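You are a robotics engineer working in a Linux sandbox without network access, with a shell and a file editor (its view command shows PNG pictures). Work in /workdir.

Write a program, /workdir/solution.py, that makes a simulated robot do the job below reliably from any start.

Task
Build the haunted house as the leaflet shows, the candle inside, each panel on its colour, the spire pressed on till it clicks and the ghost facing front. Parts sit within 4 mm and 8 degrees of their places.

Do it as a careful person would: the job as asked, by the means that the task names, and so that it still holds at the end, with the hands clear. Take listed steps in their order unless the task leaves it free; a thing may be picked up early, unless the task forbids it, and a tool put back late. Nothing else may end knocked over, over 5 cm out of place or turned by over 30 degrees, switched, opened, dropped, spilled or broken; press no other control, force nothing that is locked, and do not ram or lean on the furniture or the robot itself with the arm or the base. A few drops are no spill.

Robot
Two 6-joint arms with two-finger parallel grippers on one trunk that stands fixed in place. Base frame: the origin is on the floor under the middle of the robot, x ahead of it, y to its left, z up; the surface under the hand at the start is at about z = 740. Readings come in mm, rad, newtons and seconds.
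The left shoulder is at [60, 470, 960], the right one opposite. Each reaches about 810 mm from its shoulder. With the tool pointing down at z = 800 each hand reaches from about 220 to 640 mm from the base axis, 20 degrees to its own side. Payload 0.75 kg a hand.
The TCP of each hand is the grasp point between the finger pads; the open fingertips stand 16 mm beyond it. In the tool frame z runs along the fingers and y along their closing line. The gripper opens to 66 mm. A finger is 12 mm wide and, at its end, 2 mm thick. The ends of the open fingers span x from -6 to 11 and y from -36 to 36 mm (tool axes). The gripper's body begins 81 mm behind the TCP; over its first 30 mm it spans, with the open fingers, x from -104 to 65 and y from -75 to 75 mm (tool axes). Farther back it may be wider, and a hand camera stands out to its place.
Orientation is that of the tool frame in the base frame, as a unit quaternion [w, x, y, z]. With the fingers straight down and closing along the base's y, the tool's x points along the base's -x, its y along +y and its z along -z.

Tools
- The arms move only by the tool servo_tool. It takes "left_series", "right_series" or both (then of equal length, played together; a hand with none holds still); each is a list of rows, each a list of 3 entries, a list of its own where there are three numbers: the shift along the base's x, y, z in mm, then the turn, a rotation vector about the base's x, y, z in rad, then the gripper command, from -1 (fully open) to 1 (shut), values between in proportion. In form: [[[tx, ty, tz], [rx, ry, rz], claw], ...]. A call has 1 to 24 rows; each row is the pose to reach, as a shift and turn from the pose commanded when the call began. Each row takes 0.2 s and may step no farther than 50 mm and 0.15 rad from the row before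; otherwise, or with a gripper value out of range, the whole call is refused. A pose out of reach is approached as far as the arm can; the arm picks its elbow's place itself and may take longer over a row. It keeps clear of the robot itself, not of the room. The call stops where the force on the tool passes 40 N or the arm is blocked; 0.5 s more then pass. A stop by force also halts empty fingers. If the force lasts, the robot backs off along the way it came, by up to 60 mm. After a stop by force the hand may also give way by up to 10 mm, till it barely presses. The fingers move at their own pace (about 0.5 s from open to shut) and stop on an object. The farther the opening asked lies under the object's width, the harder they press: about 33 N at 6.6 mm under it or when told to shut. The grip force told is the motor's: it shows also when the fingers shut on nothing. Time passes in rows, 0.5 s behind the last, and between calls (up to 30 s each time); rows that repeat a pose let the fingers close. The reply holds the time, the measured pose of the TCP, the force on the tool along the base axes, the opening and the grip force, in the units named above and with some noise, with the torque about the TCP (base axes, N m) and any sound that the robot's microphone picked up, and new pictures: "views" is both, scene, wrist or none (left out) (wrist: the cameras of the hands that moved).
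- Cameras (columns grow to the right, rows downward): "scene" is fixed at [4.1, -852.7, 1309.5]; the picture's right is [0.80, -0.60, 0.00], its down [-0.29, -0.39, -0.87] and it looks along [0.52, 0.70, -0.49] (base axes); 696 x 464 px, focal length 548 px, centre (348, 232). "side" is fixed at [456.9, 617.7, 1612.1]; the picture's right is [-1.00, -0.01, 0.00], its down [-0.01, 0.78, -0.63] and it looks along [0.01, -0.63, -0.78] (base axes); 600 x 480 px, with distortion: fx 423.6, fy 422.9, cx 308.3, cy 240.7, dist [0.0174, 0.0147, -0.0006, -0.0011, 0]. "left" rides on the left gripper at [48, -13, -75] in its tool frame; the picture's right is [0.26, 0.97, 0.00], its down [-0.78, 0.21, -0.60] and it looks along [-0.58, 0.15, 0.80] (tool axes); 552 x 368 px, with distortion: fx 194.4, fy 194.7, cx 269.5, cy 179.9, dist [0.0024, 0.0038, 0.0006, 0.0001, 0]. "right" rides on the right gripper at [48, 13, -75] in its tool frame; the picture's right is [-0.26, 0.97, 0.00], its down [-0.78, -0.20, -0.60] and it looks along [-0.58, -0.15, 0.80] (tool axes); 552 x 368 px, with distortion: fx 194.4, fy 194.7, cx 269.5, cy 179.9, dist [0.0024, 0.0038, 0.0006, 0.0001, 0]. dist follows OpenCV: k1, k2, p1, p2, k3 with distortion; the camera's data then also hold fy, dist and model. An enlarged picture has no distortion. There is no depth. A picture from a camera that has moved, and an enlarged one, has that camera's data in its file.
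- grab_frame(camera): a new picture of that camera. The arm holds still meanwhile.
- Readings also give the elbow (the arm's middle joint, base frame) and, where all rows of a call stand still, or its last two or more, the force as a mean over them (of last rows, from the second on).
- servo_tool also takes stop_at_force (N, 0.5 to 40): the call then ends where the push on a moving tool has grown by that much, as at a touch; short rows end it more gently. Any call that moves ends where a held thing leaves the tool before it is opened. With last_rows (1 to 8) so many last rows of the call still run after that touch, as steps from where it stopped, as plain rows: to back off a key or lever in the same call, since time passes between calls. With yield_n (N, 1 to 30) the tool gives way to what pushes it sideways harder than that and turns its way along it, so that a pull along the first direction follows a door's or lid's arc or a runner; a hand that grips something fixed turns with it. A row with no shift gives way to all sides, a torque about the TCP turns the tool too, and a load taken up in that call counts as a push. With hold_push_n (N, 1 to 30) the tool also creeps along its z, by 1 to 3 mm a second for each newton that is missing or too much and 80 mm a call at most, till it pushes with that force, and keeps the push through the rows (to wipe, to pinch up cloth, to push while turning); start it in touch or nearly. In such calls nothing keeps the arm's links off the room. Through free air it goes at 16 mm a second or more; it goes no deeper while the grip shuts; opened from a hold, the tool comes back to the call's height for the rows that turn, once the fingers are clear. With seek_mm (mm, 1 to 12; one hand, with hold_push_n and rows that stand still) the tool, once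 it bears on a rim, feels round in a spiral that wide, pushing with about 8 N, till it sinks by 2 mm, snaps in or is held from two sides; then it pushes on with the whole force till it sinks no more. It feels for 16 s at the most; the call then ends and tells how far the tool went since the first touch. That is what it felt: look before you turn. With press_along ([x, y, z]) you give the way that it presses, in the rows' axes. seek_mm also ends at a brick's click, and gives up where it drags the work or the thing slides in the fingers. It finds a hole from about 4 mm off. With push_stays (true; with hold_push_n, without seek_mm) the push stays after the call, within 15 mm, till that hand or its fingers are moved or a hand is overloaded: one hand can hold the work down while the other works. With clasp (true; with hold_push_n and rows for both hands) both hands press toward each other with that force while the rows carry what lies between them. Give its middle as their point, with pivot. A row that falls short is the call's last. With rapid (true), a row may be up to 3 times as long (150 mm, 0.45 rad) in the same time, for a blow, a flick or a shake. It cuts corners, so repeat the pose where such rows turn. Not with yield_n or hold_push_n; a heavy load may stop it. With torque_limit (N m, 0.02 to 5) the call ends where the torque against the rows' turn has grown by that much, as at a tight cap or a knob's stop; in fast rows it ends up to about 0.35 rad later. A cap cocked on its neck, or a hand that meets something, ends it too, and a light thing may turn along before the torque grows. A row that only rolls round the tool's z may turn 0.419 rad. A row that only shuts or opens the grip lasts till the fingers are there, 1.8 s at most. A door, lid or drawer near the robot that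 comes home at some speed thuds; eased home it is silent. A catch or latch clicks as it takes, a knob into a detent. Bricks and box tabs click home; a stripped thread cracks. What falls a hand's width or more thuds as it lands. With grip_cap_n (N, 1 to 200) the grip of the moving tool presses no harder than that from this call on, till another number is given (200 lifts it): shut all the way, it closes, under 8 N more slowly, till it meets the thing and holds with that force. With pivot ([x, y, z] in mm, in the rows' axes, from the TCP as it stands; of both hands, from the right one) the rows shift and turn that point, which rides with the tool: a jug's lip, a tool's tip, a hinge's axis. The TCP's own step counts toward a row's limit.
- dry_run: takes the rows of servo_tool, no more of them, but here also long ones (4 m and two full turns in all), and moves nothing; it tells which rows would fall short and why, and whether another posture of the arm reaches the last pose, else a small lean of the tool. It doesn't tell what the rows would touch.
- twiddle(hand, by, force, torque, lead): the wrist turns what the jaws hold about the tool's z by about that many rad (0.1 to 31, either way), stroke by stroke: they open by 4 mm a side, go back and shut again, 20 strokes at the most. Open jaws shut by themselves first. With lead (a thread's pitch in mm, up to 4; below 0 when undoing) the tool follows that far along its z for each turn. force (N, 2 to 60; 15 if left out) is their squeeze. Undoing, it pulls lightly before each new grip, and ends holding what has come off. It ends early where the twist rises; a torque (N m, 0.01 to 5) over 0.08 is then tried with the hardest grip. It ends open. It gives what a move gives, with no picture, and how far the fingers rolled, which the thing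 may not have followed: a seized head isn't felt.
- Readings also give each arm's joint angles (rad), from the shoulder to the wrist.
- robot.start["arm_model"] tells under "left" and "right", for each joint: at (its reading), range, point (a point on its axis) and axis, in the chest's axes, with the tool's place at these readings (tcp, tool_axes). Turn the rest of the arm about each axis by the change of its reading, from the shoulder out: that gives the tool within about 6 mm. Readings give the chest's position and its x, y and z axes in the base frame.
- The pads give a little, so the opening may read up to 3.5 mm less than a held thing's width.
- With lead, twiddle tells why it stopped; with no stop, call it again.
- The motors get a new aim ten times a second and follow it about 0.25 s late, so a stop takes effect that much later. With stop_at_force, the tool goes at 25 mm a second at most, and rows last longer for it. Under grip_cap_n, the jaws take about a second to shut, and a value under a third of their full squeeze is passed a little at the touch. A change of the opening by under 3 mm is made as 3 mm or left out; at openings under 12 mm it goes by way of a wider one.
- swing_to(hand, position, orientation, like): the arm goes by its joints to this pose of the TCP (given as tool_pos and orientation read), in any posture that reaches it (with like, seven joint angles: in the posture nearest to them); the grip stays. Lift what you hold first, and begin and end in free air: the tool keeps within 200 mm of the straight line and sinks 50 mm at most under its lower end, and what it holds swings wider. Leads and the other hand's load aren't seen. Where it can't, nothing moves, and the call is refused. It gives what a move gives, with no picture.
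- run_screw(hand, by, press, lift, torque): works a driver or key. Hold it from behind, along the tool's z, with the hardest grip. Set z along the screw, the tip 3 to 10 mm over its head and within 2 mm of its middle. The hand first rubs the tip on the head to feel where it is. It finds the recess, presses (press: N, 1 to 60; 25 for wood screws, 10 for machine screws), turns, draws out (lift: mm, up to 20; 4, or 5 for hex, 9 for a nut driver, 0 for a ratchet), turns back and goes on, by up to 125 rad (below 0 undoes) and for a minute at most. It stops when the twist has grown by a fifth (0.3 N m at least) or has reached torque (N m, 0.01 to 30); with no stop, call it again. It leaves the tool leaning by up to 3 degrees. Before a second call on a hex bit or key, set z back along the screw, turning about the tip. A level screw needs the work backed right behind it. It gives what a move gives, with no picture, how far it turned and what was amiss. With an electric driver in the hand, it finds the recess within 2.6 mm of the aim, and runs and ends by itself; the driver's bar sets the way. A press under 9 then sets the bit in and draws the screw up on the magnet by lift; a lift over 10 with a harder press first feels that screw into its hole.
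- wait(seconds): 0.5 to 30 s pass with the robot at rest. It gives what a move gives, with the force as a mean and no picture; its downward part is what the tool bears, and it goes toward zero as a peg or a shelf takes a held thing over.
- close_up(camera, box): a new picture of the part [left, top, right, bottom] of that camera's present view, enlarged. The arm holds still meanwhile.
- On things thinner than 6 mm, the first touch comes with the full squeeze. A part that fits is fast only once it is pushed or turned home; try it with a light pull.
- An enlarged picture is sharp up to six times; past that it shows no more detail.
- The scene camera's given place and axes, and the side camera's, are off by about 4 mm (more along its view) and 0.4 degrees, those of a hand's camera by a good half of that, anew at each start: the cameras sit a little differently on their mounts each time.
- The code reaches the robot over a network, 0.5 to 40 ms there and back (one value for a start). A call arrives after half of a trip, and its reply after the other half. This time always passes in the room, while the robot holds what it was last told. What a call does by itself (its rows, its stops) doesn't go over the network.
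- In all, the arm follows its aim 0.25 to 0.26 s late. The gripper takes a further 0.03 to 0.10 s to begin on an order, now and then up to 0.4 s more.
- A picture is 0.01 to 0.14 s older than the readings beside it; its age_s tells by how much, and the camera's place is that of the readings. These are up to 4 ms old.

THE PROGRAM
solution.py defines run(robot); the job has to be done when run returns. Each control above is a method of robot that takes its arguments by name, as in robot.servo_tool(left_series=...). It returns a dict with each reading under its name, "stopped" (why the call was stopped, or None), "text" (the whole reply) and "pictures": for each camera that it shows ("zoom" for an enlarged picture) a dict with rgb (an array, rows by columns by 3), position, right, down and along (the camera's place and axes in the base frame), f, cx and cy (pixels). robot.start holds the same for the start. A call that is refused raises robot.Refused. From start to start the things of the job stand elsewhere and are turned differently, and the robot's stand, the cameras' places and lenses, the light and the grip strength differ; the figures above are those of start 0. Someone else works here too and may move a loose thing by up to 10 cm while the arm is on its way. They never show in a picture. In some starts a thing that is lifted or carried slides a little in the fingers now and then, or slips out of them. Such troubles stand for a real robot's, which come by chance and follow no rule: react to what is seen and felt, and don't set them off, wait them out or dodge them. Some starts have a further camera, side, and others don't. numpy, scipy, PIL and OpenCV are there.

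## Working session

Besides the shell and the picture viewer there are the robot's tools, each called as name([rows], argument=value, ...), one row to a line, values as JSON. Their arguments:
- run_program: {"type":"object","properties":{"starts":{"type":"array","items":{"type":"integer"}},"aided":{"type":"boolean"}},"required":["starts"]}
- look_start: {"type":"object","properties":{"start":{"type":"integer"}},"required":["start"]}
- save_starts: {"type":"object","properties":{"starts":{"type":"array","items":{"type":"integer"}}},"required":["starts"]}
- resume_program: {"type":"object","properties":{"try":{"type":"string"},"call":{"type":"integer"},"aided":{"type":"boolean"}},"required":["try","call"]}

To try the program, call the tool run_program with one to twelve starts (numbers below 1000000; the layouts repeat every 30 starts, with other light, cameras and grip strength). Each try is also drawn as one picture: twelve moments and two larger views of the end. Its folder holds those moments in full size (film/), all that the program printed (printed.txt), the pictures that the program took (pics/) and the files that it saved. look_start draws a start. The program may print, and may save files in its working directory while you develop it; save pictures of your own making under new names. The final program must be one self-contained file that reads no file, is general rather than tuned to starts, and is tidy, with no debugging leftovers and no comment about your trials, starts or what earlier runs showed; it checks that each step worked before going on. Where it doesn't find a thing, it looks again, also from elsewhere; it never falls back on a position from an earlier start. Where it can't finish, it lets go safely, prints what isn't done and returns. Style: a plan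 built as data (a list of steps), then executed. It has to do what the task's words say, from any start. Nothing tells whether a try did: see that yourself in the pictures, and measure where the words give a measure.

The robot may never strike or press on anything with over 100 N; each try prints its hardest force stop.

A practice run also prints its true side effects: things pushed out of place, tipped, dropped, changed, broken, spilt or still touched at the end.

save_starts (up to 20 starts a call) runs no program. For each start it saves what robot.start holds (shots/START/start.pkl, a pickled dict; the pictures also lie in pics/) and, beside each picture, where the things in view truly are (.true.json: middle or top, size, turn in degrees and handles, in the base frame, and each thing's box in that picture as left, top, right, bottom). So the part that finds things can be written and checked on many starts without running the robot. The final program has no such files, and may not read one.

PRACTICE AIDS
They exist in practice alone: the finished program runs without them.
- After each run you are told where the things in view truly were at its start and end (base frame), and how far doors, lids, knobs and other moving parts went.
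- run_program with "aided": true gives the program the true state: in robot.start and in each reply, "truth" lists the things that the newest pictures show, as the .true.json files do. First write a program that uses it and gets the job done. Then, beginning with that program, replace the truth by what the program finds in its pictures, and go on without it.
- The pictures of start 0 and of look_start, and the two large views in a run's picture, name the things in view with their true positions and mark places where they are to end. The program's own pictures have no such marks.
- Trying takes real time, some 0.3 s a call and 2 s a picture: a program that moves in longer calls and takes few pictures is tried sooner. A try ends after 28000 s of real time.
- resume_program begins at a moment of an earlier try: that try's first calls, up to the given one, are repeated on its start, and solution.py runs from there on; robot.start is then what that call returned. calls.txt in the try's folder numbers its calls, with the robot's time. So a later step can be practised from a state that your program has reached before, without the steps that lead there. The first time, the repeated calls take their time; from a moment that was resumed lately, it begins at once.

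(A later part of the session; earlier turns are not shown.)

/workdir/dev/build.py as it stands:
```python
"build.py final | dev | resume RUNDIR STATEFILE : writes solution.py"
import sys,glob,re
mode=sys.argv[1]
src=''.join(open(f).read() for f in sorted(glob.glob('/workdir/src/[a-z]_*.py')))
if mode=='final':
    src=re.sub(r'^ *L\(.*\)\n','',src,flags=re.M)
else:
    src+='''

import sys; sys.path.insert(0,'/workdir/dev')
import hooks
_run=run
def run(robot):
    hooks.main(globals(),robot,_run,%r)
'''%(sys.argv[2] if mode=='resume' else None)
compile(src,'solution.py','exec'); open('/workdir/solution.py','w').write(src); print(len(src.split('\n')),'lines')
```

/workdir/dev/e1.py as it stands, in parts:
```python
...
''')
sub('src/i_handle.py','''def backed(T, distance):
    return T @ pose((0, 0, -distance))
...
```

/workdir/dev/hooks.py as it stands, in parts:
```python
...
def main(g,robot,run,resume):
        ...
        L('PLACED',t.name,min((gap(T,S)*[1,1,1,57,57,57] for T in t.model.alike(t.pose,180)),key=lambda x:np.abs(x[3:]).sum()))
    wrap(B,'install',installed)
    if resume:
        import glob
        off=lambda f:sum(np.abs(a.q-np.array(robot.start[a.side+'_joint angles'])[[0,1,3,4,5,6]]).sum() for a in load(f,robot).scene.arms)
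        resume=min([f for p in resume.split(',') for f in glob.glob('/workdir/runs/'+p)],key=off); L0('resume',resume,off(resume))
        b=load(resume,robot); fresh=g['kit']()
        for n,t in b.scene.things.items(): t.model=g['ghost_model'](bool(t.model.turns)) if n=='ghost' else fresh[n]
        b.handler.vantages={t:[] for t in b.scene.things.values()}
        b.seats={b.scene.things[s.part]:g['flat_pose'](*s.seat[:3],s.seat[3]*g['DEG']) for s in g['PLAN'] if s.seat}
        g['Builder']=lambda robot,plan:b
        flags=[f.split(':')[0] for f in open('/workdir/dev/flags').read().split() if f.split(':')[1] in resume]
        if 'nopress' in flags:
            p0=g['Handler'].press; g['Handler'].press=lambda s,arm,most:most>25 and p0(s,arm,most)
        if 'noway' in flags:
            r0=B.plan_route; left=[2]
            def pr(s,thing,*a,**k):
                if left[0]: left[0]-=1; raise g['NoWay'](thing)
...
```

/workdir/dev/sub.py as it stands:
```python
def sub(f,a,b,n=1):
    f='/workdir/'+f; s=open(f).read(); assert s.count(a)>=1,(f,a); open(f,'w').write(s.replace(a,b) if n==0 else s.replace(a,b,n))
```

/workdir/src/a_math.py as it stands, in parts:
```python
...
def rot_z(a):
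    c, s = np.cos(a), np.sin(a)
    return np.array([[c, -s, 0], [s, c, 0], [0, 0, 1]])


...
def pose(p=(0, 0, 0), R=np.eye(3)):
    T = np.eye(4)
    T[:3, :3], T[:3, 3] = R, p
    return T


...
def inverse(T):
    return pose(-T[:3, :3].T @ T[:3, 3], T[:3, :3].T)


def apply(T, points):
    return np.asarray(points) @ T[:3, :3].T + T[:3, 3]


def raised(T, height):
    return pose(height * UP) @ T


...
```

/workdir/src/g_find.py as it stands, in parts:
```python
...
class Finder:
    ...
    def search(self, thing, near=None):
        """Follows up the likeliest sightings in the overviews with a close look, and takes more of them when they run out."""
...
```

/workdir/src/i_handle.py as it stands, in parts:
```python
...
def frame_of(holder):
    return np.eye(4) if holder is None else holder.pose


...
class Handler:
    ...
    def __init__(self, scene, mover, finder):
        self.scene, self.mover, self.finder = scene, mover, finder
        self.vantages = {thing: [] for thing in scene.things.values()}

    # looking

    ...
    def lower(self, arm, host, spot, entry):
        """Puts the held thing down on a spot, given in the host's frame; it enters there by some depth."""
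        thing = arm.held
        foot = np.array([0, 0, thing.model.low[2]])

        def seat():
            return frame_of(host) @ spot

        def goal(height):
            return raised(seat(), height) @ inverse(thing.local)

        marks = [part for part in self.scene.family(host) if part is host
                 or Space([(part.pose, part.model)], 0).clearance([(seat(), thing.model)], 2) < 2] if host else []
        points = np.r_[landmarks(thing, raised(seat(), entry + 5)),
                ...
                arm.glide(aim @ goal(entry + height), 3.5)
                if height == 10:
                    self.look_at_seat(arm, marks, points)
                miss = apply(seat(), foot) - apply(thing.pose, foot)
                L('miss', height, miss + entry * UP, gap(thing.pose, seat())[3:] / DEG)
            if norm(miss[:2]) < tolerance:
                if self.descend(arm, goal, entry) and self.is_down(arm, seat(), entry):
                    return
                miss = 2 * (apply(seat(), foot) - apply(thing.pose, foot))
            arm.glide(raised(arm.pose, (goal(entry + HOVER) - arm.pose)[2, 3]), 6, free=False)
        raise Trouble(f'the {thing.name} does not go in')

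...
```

resume_program(try="028_start140", call=879)

```text
start 140: the program ran to its end; ended at 1843 s after 251 calls; force stops 0; side effects: none; picture: runs/030_start140/film.png
truly, at the start (base frame, mm): haunted house base middle [419.0, -81.0, 761.0], turned 176.0 degrees; battery candle middle [359.0, 164.0, 767.0], turned -87.0 degrees; corner post middle [548.0, -293.0, 810.0], turned -85.0 degrees; corner post middle [553.0, -351.0, 810.0], turned -85.0 degrees; corner post middle [559.0, -409.0, 810.0], turned -85.0 degrees; corner post middle [564.0, -467.0, 810.0], turned -85.0 degrees; door panel middle [513.0, 250.0, 795.0], turned -89.0 degrees; bat panel middle [417.0, 249.0, 795.0], turned -89.0 degrees; cat panel middle [561.0, 250.0, 795.0], turned -89.0 degrees; web panel middle [465.0, 250.0, 795.0], turned -89.0 degrees; ceiling plate middle [297.0, 382.0, 784.0], turned 159.0 degrees; house roof middle [348.0, -386.0, 775.0], turned -1.0 degrees; bare tree middle [564.0, 126.0, 811.0], turned -89.0 degrees; little ghost middle [591.0, -541.0, 773.0], turned 179.0 degrees; picket fence middle [420.0, 125.0, 773.0], turned -89.0 degrees; picket fence middle [492.0, 126.0, 773.0], turned -89.0 degrees
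truly, at the end (base frame, mm): haunted house base middle [351.0, -66.0, 761.0], turned 172.0 degrees; battery candle middle [344.0, -106.0, 785.0], turned -140.0 degrees; corner post middle [402.0, -63.0, 822.0], turned -8.0 degrees; corner post middle [303.0, -49.0, 822.0], turned -8.0 degrees; corner post middle [388.0, -163.0, 822.0], turned -8.0 degrees; corner post middle [289.0, -148.0, 822.0], turned -9.0 degrees; door panel middle [353.0, -57.0, 821.0], turned -9.0 degrees; bat panel middle [296.0, -98.0, 821.0], turned -98.0 degrees; cat panel middle [394.0, -113.0, 821.0], turned 82.0 degrees; web panel middle [338.0, -156.0, 821.0], turned 172.0 degrees; ceiling plate middle [346.0, -105.0, 916.0], turned 171.0 degrees; house roof middle [346.0, -106.0, 913.0], turned 81.0 degrees; bare tree middle [452.0, -121.0, 823.0], turned -8.0 degrees; little ghost middle [250.0, -26.0, 792.0], turned 172.0 degrees; picket fence middle [449.0, 15.0, 785.0], turned -8.0 degrees; picket fence middle [280.0, 40.0, 785.0], turned -8.0 degrees
there is no way to move the fence 1; trying again
there is no way to move the fence 1; trying again
the fence 2 does not go in; trying again
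the fence 2 has slid in the fingers; trying again
The haunted house is built.
time 479 cpu 27
```

resume_program(try="028_start144", call=741)

```text
start 144: the program ran to its end; ended at 1354 s after 79 calls; force stops 0; side effects: none; picture: runs/031_start144/film.png
truly, at the start (base frame, mm): haunted house base middle [445.0, 2.0, 761.0], turned -1.0 degrees; battery candle middle [313.0, 177.0, 767.0], turned -91.0 degrees; corner post middle [571.0, -257.0, 810.0], turned -87.0 degrees; corner post middle [574.0, -315.0, 810.0], turned -87.0 degrees; corner post middle [576.0, -373.0, 810.0], turned -87.0 degrees; corner post middle [579.0, -431.0, 810.0], turned -87.0 degrees; door panel middle [508.0, 402.0, 795.0], turned -93.0 degrees; bat panel middle [412.0, 406.0, 795.0], turned -93.0 degrees; cat panel middle [556.0, 399.0, 795.0], turned -93.0 degrees; web panel middle [460.0, 404.0, 795.0], turned -93.0 degrees; ceiling plate middle [278.0, 355.0, 784.0], turned -76.0 degrees; house roof middle [342.0, -349.0, 775.0], turned 98.0 degrees; bare tree middle [552.0, 275.0, 811.0], turned -93.0 degrees; little ghost middle [511.0, -405.0, 780.0], turned -87.0 degrees; picket fence middle [408.0, 282.0, 773.0], turned -93.0 degrees; picket fence middle [480.0, 279.0, 773.0], turned -93.0 degrees
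truly, at the end (base frame, mm): haunted house base middle [361.0, 4.0, 761.0], turned 7.0 degrees; battery candle middle [355.0, 43.0, 785.0], turned 39.0 degrees; corner post middle [313.0, -13.0, 822.0], turned 7.0 degrees; corner post middle [412.0, 0.0, 822.0], turned 7.0 degrees; corner post middle [300.0, 87.0, 822.0], turned 7.0 degrees; corner post middle [399.0, 99.0, 822.0], turned -83.0 degrees; door panel middle [362.0, -6.0, 821.0], turned 7.0 degrees; bat panel middle [406.0, 49.0, 821.0], turned -83.0 degrees; cat panel middle [307.0, 37.0, 821.0], turned -83.0 degrees; web panel middle [350.0, 93.0, 821.0], turned 7.0 degrees; ceiling plate middle [357.0, 44.0, 916.0], turned 97.0 degrees; house roof middle [357.0, 44.0, 913.0], turned 97.0 degrees; bare tree middle [249.0, 29.0, 823.0], turned 7.0 degrees; little ghost middle [469.0, -8.0, 792.0], turned 7.0 degrees; picket fence middle [288.0, -101.0, 785.0], turned -173.0 degrees; picket fence middle [457.0, -80.0, 785.0], turned 7.0 degrees
The haunted house is built.
time 116 cpu 11
```

```bash
cd /workdir; awk '/===== install pumpkin/{exit} 1' runs/029_start145/log.txt | grep -v "  p[0-9]" | tail -14 | cut -c1-160; grep -v "  p[0-9]\| miss [0-9]" runs/030_start140/log.txt | cut -c1-170 | head -70
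```

```text
  50 miss 10 [ 0.3  1.5 -9.5] [0.7 0.1 0.2]
  51 miss 6 [ 0.5  0.7 -5.7] [ 0.  -0.  -0.3]
  52 miss 3 [ 0.8  1.  -3. ] [ 0.1 -0.1  0. ]
  55 miss 16 [  1.    0.7 -15.9] [ 0.1 -0.3  0. ]
  57 miss 10 [  0.    1.5 -10. ] [0.3 0.1 0.1]
  58 miss 6 [ 0.6  1.3 -6.9] [ 0.3 -0.1 -0.1]
  59 miss 3 [ 0.4  0.2 -1.8] [ 0.  -0.1  0.2]
  61    at 0 left [-0.3 -0.3  1.5] [0.3 0.7 1.7]
  62 is down [-0.3 -0.2  1.3  0.5  0.1 -0. ]
  76 reach miss [-1.5 -0.2  1.1] [-0.  -0.   0.1]
  78 grip 4.4 [-1.5 -0.   1.1  0.  -0.  -0. ]
  81   SOUND heard: snap
  81 press 12 [379.3 -83.  992.2] [ 2.5  2.  16.9] True
  87 PLACED spire [-0.  -0.2 -0.7 -0.  -0.2 -0.4]
   0 resume /workdir/runs/028_start140/state/0879_install_fence_1.pkl 0.01483346542187497
   0 ===== install fence 1 879 cpu 1
   0 TROUBLE there is no way to move the fence 1
  18 tow [ -5.3 -10.    0.    0.    0.    2.2]
  36 reach miss [-1.4  0.8  0.6] [ 0.1  0.2 -0. ]
  39 grip 26.7 [-1.4  0.   0.6 -0.  -0.  -0. ]
  44 towed [ -6.9 -13.9   0. ] [ -6. -15.   0.] 2.3012869649686962 [0.6 8.3 4.2]
  61 TROUBLE there is no way to move the fence 1
  74 route fence 1 7.7 14.0 [('left', array([444.,  17., 772.]), array([28.,  0., 23.]))]
  84 reach miss [ 0.6 -0.1  1.9] [ 0.1 -0.  -0.1]
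  85 grip 5.2 [ 0.6 -0.   1.9 -0.   0.1  0. ]
  88 lifted [ 0.3 -0.3 29. ] [ 0.6 -0.9 -2.6]
 123    at 0 left [-0.2 -0.8  0.2] [ 1.9 -2.  10.9]
 123 is down [ 0.2 -0.7  0.2  0.1  0.1  0. ]
 131 PLACED fence 1 [-0.2  0.4 -0.3  0.3  0.   0. ]
 131 ===== install fence 2 956 cpu 11
 131 route fence 2 0.8 14.0 [('left', array([276.,  42., 772.]), array([ 0.,  0., 23.]))]
 143 reach miss [-0.5  0.9  1.5] [0.  0.3 0.1]
 145 grip 5.2 [-0.5  0.   1.5 -0.  -0.  -0. ]
 148 lifted [ 0.3  0.  28.7] [-0.2 -0.1 -1.9]
 204    at 0 left [-0.  -3.8 12.4] [-3.1  3.7 16.5]
 208    at 0 left [ 0.4 -4.  12.3] [-3.5  6.4 18.1]
 214    at 0 left [ 0.8 -4.2 12.1] [-3.2  4.2 20.8]
 244    at 0 left [ 1.3 -4.  12.3] [-2.2  3.8 17.8]
 248    at 0 left [ 1.4 -4.2 12.1] [-2.8  2.9 20.5]
 253    at 0 left [ 1.3 -4.3 11.9] [-3.6  4.2 22.5]
 260 TROUBLE the fence 2 does not go in
 260 route fence 2 0.4 14.0 [('left', array([275.,  41., 773.]), array([-2.,  1., 23.]))]
 278    at 0 left [ 1.6 -3.8 12.7] [-4.7  4.4 18.1]
 283    at 0 left [ 1.4 -4.2 12.6] [-2.2  4.4 20.3]
 287    at 0 left [ 1.8 -4.3 11.6] [-2.8  3.8 20.2]
 298 TROUBLE the fence 2 has slid in the fingers
 299 route fence 2 inf 14.0 [('left', array([275.,  41., 773.]), array([ 0.,  0., 23.]))]
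 299 route fence 2 inf 6.0 [('left', array([275.,  41., 773.]), array([ 0.,  0., 23.]))]
 299 route fence 2 0.7 14.0 [('left', array([416., 124., 760.]), array([-2.,  1., 19.]))]
 347    at 0 left [ 0.2 -0.8  2.9] [-1.7  1.4  5.1]
 349    at 0 left [ 0.6 -1.5  1.4] [-2.5  1.7  6.1]
 350    at 0 left [ 0.6 -1.6  1.2] [ 0.1 -3.5 18.1]
 351 is down [ 0.8 -1.6  1.3 -0.1 -0.3 -0.1]
 356 route fence 2 0.9 14.0 [('left', array([275.,  41., 773.]), array([14.,  0., 23.]))]
 369 reach miss [ 1.2 -0.1  1.3] [ 0.3 -0.  -0. ]
 371 grip 5.2 [ 1.3 -0.   1.2 -0.   0.3  0. ]
 375 lifted [ 0.8 -0.6 30.1] [ 1.5 -0.5 -2.2]
 423    at 0 left [ 0.  -1.1  9.5] [-4.5  8.  14.9]
 429    at 0 left [-3.7  0.4  1.9] [-5.3  5.7 11.5]
 433    at 0 left [-3.6  0.1  1.7] [-9.2 12.2 14.2]
 433 is down [-1.3  0.2  4.  -0.2 -9.4 -0.2]
 444 PLACED fence 2 [ 0.3 -0.1 -0.1  0.3  0.3 -0.1]
 444 ===== inspect base 1115 cpu 24
 476 INSPECT {'post 2': 1.08, 'roof': 1.05, 'ghost': 1.24, 'fence 1': 1.12, 'fence 2': 1.07, 'tree': 1.2, 'post 4': 1.16}
 476 PLACED candle [ 0.6  0.7 -0.3 -0.1 -0.1  0. ]
 476 PLACED post 1 [ 0.   0.  -0.3  0.1  0.1  0.5]
 476 PLACED post 2 [-0.2 -0.  -0.3 -0.   0.1  0.4]
 476 PLACED post 3 [ 0.1 -1.1 -0.4 -0.1 -0.  -0.6]
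 476 PLACED post 4 [-0.5  0.1  0.   0.   0.   0.3]
 476 PLACED yellow panel [-0.2  0.  -0.4  0.2  0.5  0. ]
 476 PLACED green panel [ 0.   0.2 -0.2 -0.   0.   0.2]
 476 PLACED orange panel [-0.  -0.2 -0.4 -0.4 -0.4  0.2]
 476 PLACED purple panel [ 0.5 -0.1 -0.6  0.  -0.5  0.2]
 476 PLACED ceiling [ 0.  -0.9 -0.1  0.1 -0.1  0. ]
 476 PLACED roof [-0.7 -0.6 -1.7  0.4  0.5  0.4]
 476 PLACED spire [-0.  -1.  -0.2  0.3 -0.5 -0.3]
 476 PLACED pumpkin [-0.4  0.   0.1  0.2  0.3 -0.1]
 476 PLACED ghost [ 0.6  0.9  0.5  0.8 -0.5  0.2]
 476 PLACED tree [ 0.2  0.4 -0.1  0.3  0.   0.3]
 476 PLACED fence 1 [-0.3  0.3 -0.1  0.4 -0.1  0.1]
 476 PLACED fence 2 [ 0.3 -0.1 -0.1  0.3  0.3 -0.1]
 479 END 1130 cpu 27
```

```bash
cd /workdir && awk '/===== install fence 2/{f=1} f' runs/030_start140/log.txt | sed -n 14,90p | cut -c1-130
```

```text
 174   p26 r fence 2 sh 0.95 n 200 su 1 [ 1.   0.1  0.5 -0.1  0.7 -0.3]
 175   p27 l base sh 0.96 n 191 su 2 [-0.  -1.   0.7 -0.  -0.1 -0.2]
 175   p27 l fence 2 sh 0.66 n 37 su 1 [-0.1  0.5 -0.1  0.3 -0.1 -0. ]
 176 miss 16 [  0.7   0.6 -16.9] [ 0.4 -0.2 -0.2]
 178   p28 r base sh 1.00 n 139 su 0 [-0.   0.2  0.  -0.  -0.   0.1]
 178   p28 r fence 2 sh 0.88 n 188 su 0 [-0.2  0.2 -0.1 -0.   0.  -0. ]
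 178   p29 l base sh 0.97 n 166 su 1 [-0.  -0.3  0.4  0.  -0.1 -0.1]
 178   p29 l fence 2 sh 0.89 n 50 su 2 [-0.3  0.4 -0.   0.3 -0.2 -0. ]
 179 miss 10 [  0.6   1.2 -10.7] [ 0.3 -0.   0.1]
 180 miss 6 [ 0.9 -0.8 -6.4] [ 0.2 -0.2 -0.1]
 181 miss 3 [-0.7  1.2 -4.4] [ 0.1  0.1 -0.1]
 184 miss 16 [ -0.5  -0.7 -17.7] [ 0.2 -0.1 -0. ]
 186   p30 r base sh 1.00 n 138 su 0 [-0.   0.3  0.1 -0.  -0.   0.1]
 187   p30 r fence 2 sh 0.88 n 198 su 0 [ 0.2  0.3 -0.1  0.   0.1  0.1]
 187   p31 l base sh 0.95 n 160 su 2 [ 0.  -0.6  0.6 -0.  -0.1 -0.2]
 187   p31 l fence 2 sh 0.89 n 49 su 3 [-0.6  0.3  0.1  0.3 -0.3 -0. ]
 187 miss 10 [ -0.6   0.3 -10.4] [ 0.2  0.1 -0.2]
 189 miss 6 [ 0.4 -0.3 -7. ] [0.2 0.  0. ]
 190 miss 3 [-0.4  1.5 -5.4] [ 0.2 -0.   0. ]
 194 miss 16 [ -0.   -0.5 -15.9] [ 0.3 -0.1 -0. ]
 196   p32 r base sh 0.99 n 139 su 0 [ 0.   0.2  0.  -0.  -0.   0.1]
 196   p32 r fence 2 sh 0.86 n 188 su 0 [-0.1  0.2 -0.1  0.   0.3 -0. ]
 197   p33 l base sh 0.90 n 152 su 1 [-0.  -0.4  0.4  0.  -0.1 -0.2]
 197   p33 l fence 2 sh 0.87 n 43 su 2 [-0.6  0.1  0.1  0.2 -0.1  0. ]
 197 miss 10 [-0.  -0.  -9.7] [ 0.  -0.3 -0. ]
 198 miss 6 [ 1.   0.8 -6.6] [ 0.3 -0.3 -0.1]
 200 miss 3 [ 0.8 -0.2 -3.7] [ 0.2 -0.1 -0.2]
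 204    at 0 left [-0.  -3.8 12.4] [-3.1  3.7 16.5]
 208    at 0 left [ 0.4 -4.  12.3] [-3.5  6.4 18.1]
 214    at 0 left [ 0.8 -4.2 12.1] [-3.2  4.2 20.8]
 223 miss 16 [  0.8  -1.4 -16.7] [0.2 0.1 0. ]
 225   p34 r base sh 1.00 n 139 su 0 [ 0.2  0.2  0.  -0.  -0.   0.1]
 225   p34 r fence 2 sh 0.87 n 201 su 1 [-0.1  0.7  0.2  0.5  0.9  0. ]
 226   p35 l base sh 0.99 n 174 su 1 [-0.  -0.5  0.4  0.  -0.1 -0.2]
 226   p35 l fence 2 sh 0.83 n 49 su 2 [-0.3  0.3  0.   0.5 -0.2 -0. ]
 226 miss 10 [  0.1   0.7 -11.2] [-0.4 -0.7  0.2]
 228 miss 6 [ 1.  -1.5 -6.3] [-0. -0. -0.]
 230 miss 3 [ 1.7 -0.8 -4.3] [ 0.4  0.  -0.1]
 234 miss 16 [ -1.1   0.8 -18. ] [ 0.3  0.2 -0.1]
 236   p36 r base sh 1.00 n 138 su 0 [ 0.1  0.2  0.  -0.  -0.   0.1]
 236   p36 r fence 2 sh 0.86 n 175 su 0 [ 0.2  0.3 -0.3  0.2  0.1  0. ]
 237   p37 l base sh 0.96 n 170 su 1 [ 0.2 -0.4  0.3  0.  -0.1 -0.1]
 237   p37 l fence 2 sh 0.90 n 53 su 3 [-0.5  0.2  0.1  0.4 -0.3 -0. ]
 237 miss 10 [ -1.1   1.5 -10. ] [0.2 0.3 0. ]
 239 miss 6 [ 0.5  0.1 -5.7] [ 0.1 -0.3  0. ]
 240 miss 3 [-0.2  0.3 -3.6] [-0.   0.1 -0.1]
 244    at 0 left [ 1.3 -4.  12.3] [-2.2  3.8 17.8]
 248    at 0 left [ 1.4 -4.2 12.1] [-2.8  2.9 20.5]
 253    at 0 left [ 1.3 -4.3 11.9] [-3.6  4.2 22.5]
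 260 TROUBLE the fence 2 does not go in
 260 route fence 2 0.4 14.0 [('left', array([275.,  41., 773.]), array([-2.,  1., 23.]))]
 267   p38 r base sh 1.00 n 103 su 1 [ 0.3 -0.5 -0.4 -0.1 -0.  -0. ]
 267   p38 r fence 2 sh 0.95 n 227 su 1 [ 0.  -0.   1.2 -0.1  0.9  0. ]
 268   p39 l base sh 0.90 n 174 su 1 [ 0.  -0.4  0.4 -0.  -0.  -0.1]
 268   p39 l fence 2 sh 0.88 n 51 su 2 [-0.5  0.2  0.1  0.4 -0.2 -0. ]
 270 miss 16 [  0.6   1.  -17.8] [ 0.  -0.1  0.2]
 272   p40 r base sh 0.99 n 102 su 0 [ 0.   0.3  0.1 -0.  -0.   0. ]
 272   p40 r fence 2 sh 0.95 n 217 su 0 [ 0.   0.1  0.3 -0.2  0.   0. ]
 273   p41 l base sh 0.95 n 164 su 1 [ 0.2 -0.3  0.3  0.  -0.  -0.1]
 273   p41 l fence 2 sh 0.91 n 52 su 2 [-0.4  0.2  0.   0.3 -0.1  0. ]
 273 miss 10 [ -0.1   2.7 -11.1] [ 0.  -0.1  0.3]
 274 miss 6 [ 0.2  0.6 -6.4] [-0.1 -0.1  0. ]
 275 miss 3 [ 0.4  0.7 -4.1] [ 0.  -0.2 -0. ]
 278    at 0 left [ 1.6 -3.8 12.7] [-4.7  4.4 18.1]
 283    at 0 left [ 1.4 -4.2 12.6] [-2.2  4.4 20.3]
 287    at 0 left [ 1.8 -4.3 11.6] [-2.8  3.8 20.2]
 296 miss 16 [  0.7  -0.6 -15.9] [0. 0. 0.]
 298   p42 r base sh 1.00 n 105 su 0 [ 0.   0.2  0.  -0.  -0.   0.1]
 298   p42 r fence 2 sh 0.95 n 210 su 8 [-0.6  0.2  3.2 -0.1  0.9  0. ]
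 298   p43 l base sh 0.90 n 149 su 1 [ 0.2 -0.6  0.6 -0.  -0.  -0.1]
 298   p43 l fence 2 sh 0.90 n 51 su 1 [-0.4  0.   0.1  0.1 -0.1  0. ]
 298 TROUBLE the fence 2 has slid in the fingers
 299 route fence 2 inf 14.0 [('left', array([275.,  41., 773.]), array([ 0.,  0., 23.]))]
 299 route fence 2 inf 6.0 [('left', array([275.,  41., 773.]), array([ 0.,  0., 23.]))]
 299 route fence 2 0.7 14.0 [('left', array([416., 124., 760.]), array([-2.,  1., 19.]))]
 318   p44 r panel rack sh 0.96 n 501 su 1 [ 0.9  0.4 -0.3  0.   0.1 -0. ]
 318   p44 r fence 2 sh 0.95 n 104 su 3 [ 1.4 -0.7  0.6  0.1 -0.5 -0.1]
```

```bash
cd /workdir && cat > dev/t86.py <<'EOF'
"blocked descents per part"
import glob,re,sys,collections
tot=collections.Counter(); rows=[]
for f in sorted(glob.glob('/workdir/runs/%s_*/log.txt'%sys.argv[1])):
    part=None; ev=collections.defaultdict(str); last=None
    for l in open(f):
        m=re.match(r' *\d+ ===== (\w+) (.*?) \d+ cpu',l)
        if m: part=m.group(2) if m.group(1)=='install' else m.group(1)
        k='a' if ' miss 3 ' in l else 'd' if '   at ' in l else 'D' if 'is down' in l else 'T' if 'TROUBLE' in l else 'R' if 'reach miss' in l else None
        if k and not (k=='d' and ev[part][-1:]=='d'): ev[part]+=k
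    for p,e in ev.items():
        tot[p.split()[0] if 'panel' not in p else 'panel','n']+=1
        if re.search('d[aT]|Da|RRR|aaaa',e): rows.append((f.split('/')[3],p,e))
for r in rows: print(*r)
EOF
python dev/t86.py '02[6-8]'
```

```text
026_start106 yellow panel RRRaad
026_start106 tree Radad
026_start111 pumpkin TTRaaaad
026_start111 fence 1 RaadaadTaad
026_start112 ghost RadRRRaaad
026_start112 fence 1 RRadadad
026_start113 post 4 Raaaad
026_start115 ghost RRTTTTadTRRadRaad
026_start118 candle Raaaadad
026_start118 fence 1 RRRaaad
026_start118 fence 2 RaaaaaTaaaad
026_start119 candle Raaaaad
026_start119 fence 1 RRRad
026_start124 post 2 RadaadadTad
026_start124 fence 1 RRRaad
027_start126 yellow panel RadTaadD
027_start126 fence 2 RRaaaaadD
027_start127 tree RRRaaaadD
027_start130 post 2 RaaaadD
027_start130 tree RRadaaadadTaadadadadTaadadD
027_start132 slide RRRR
027_start132 tree RaaadadadD
027_start133 fence 1 RadDTadDTaadDRaaaadD
027_start134 post 3 RaaaadD
027_start134 orange panel RadadD
027_start134 pumpkin RadDRTTRTadT
027_start135 post 2 RaaaadD
027_start148 candle RaadadD
027_start148 fence 1 RRRadD
027_start148 fence 2 RRRaaadDT
028_start137 slide RRR
028_start137 yellow panel RaaaaadD
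028_start137 tree RRRadaaadD
028_start140 slide RRR
028_start140 yellow panel RRRadD
028_start140 green panel RRRadD
028_start142 orange panel RadTadD
028_start143 tree RaaaadD
028_start144 post 1 RRRaadD
028_start144 fence 2 RTTTTTTTTTTTTaadDadD
028_start145 spire RRaaaaadDRT
028_start145 pumpkin RadDTRRaadadD
028_start146 yellow panel RaaaadD
```

```bash
cd /workdir/dev && cat > e2.py <<'EOF'
from sub import sub
import os; os.chdir('/workdir')
sub('src/i_handle.py','''        self.vantages = {thing: [] for thing in scene.things.values()}
''','''        self.vantages = {thing: [] for thing in scene.things.values()}
        self.refusals = {thing: 0 for thing in scene.things.values()}
''')
sub('src/i_handle.py','''        """Puts the held thing down on a spot, given in the host's frame; it enters there by some depth."""
''','''        """Puts the held thing down on a spot, given in the host's frame; it enters there by some depth.

        If it keeps meeting the rim, the aim goes round the spot.
        """
''')
sub('src/i_handle.py','''            return frame_of(host) @ spot

        def goal(height):
            return raised(seat(), height) @ inverse(thing.local)
''','''            count = self.refusals[thing]
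            return frame_of(host) @ pose(1.3 * (count > 1) * rot_z(2.4 * count)[:, 0]) @ spot

        def goal(height):
            return raised(seat(), height) @ inverse(thing.local)
''')
sub('src/i_handle.py','''                    return
                miss = 2 * (apply(seat(), foot) - apply(thing.pose, foot))
''','''                    self.refusals[thing] = 0
                    return
                self.refusals[thing] += 1
                miss = 2 * (apply(seat(), foot) - apply(thing.pose, foot)) * (self.refusals[thing] < 2)
''')
sub('dev/hooks.py','''        b.handler.vantages={t:[] for t in b.scene.things.values()}
''','''        b.handler.vantages={t:[] for t in b.scene.things.values()}; b.handler.refusals={t:0 for t in b.scene.things.values()}
''')
EOF
python e2.py && cd .. && python dev/build.py dev && rm -rf src_bak7 && cp -r src src_bak7
```

```text
2620 lines
```

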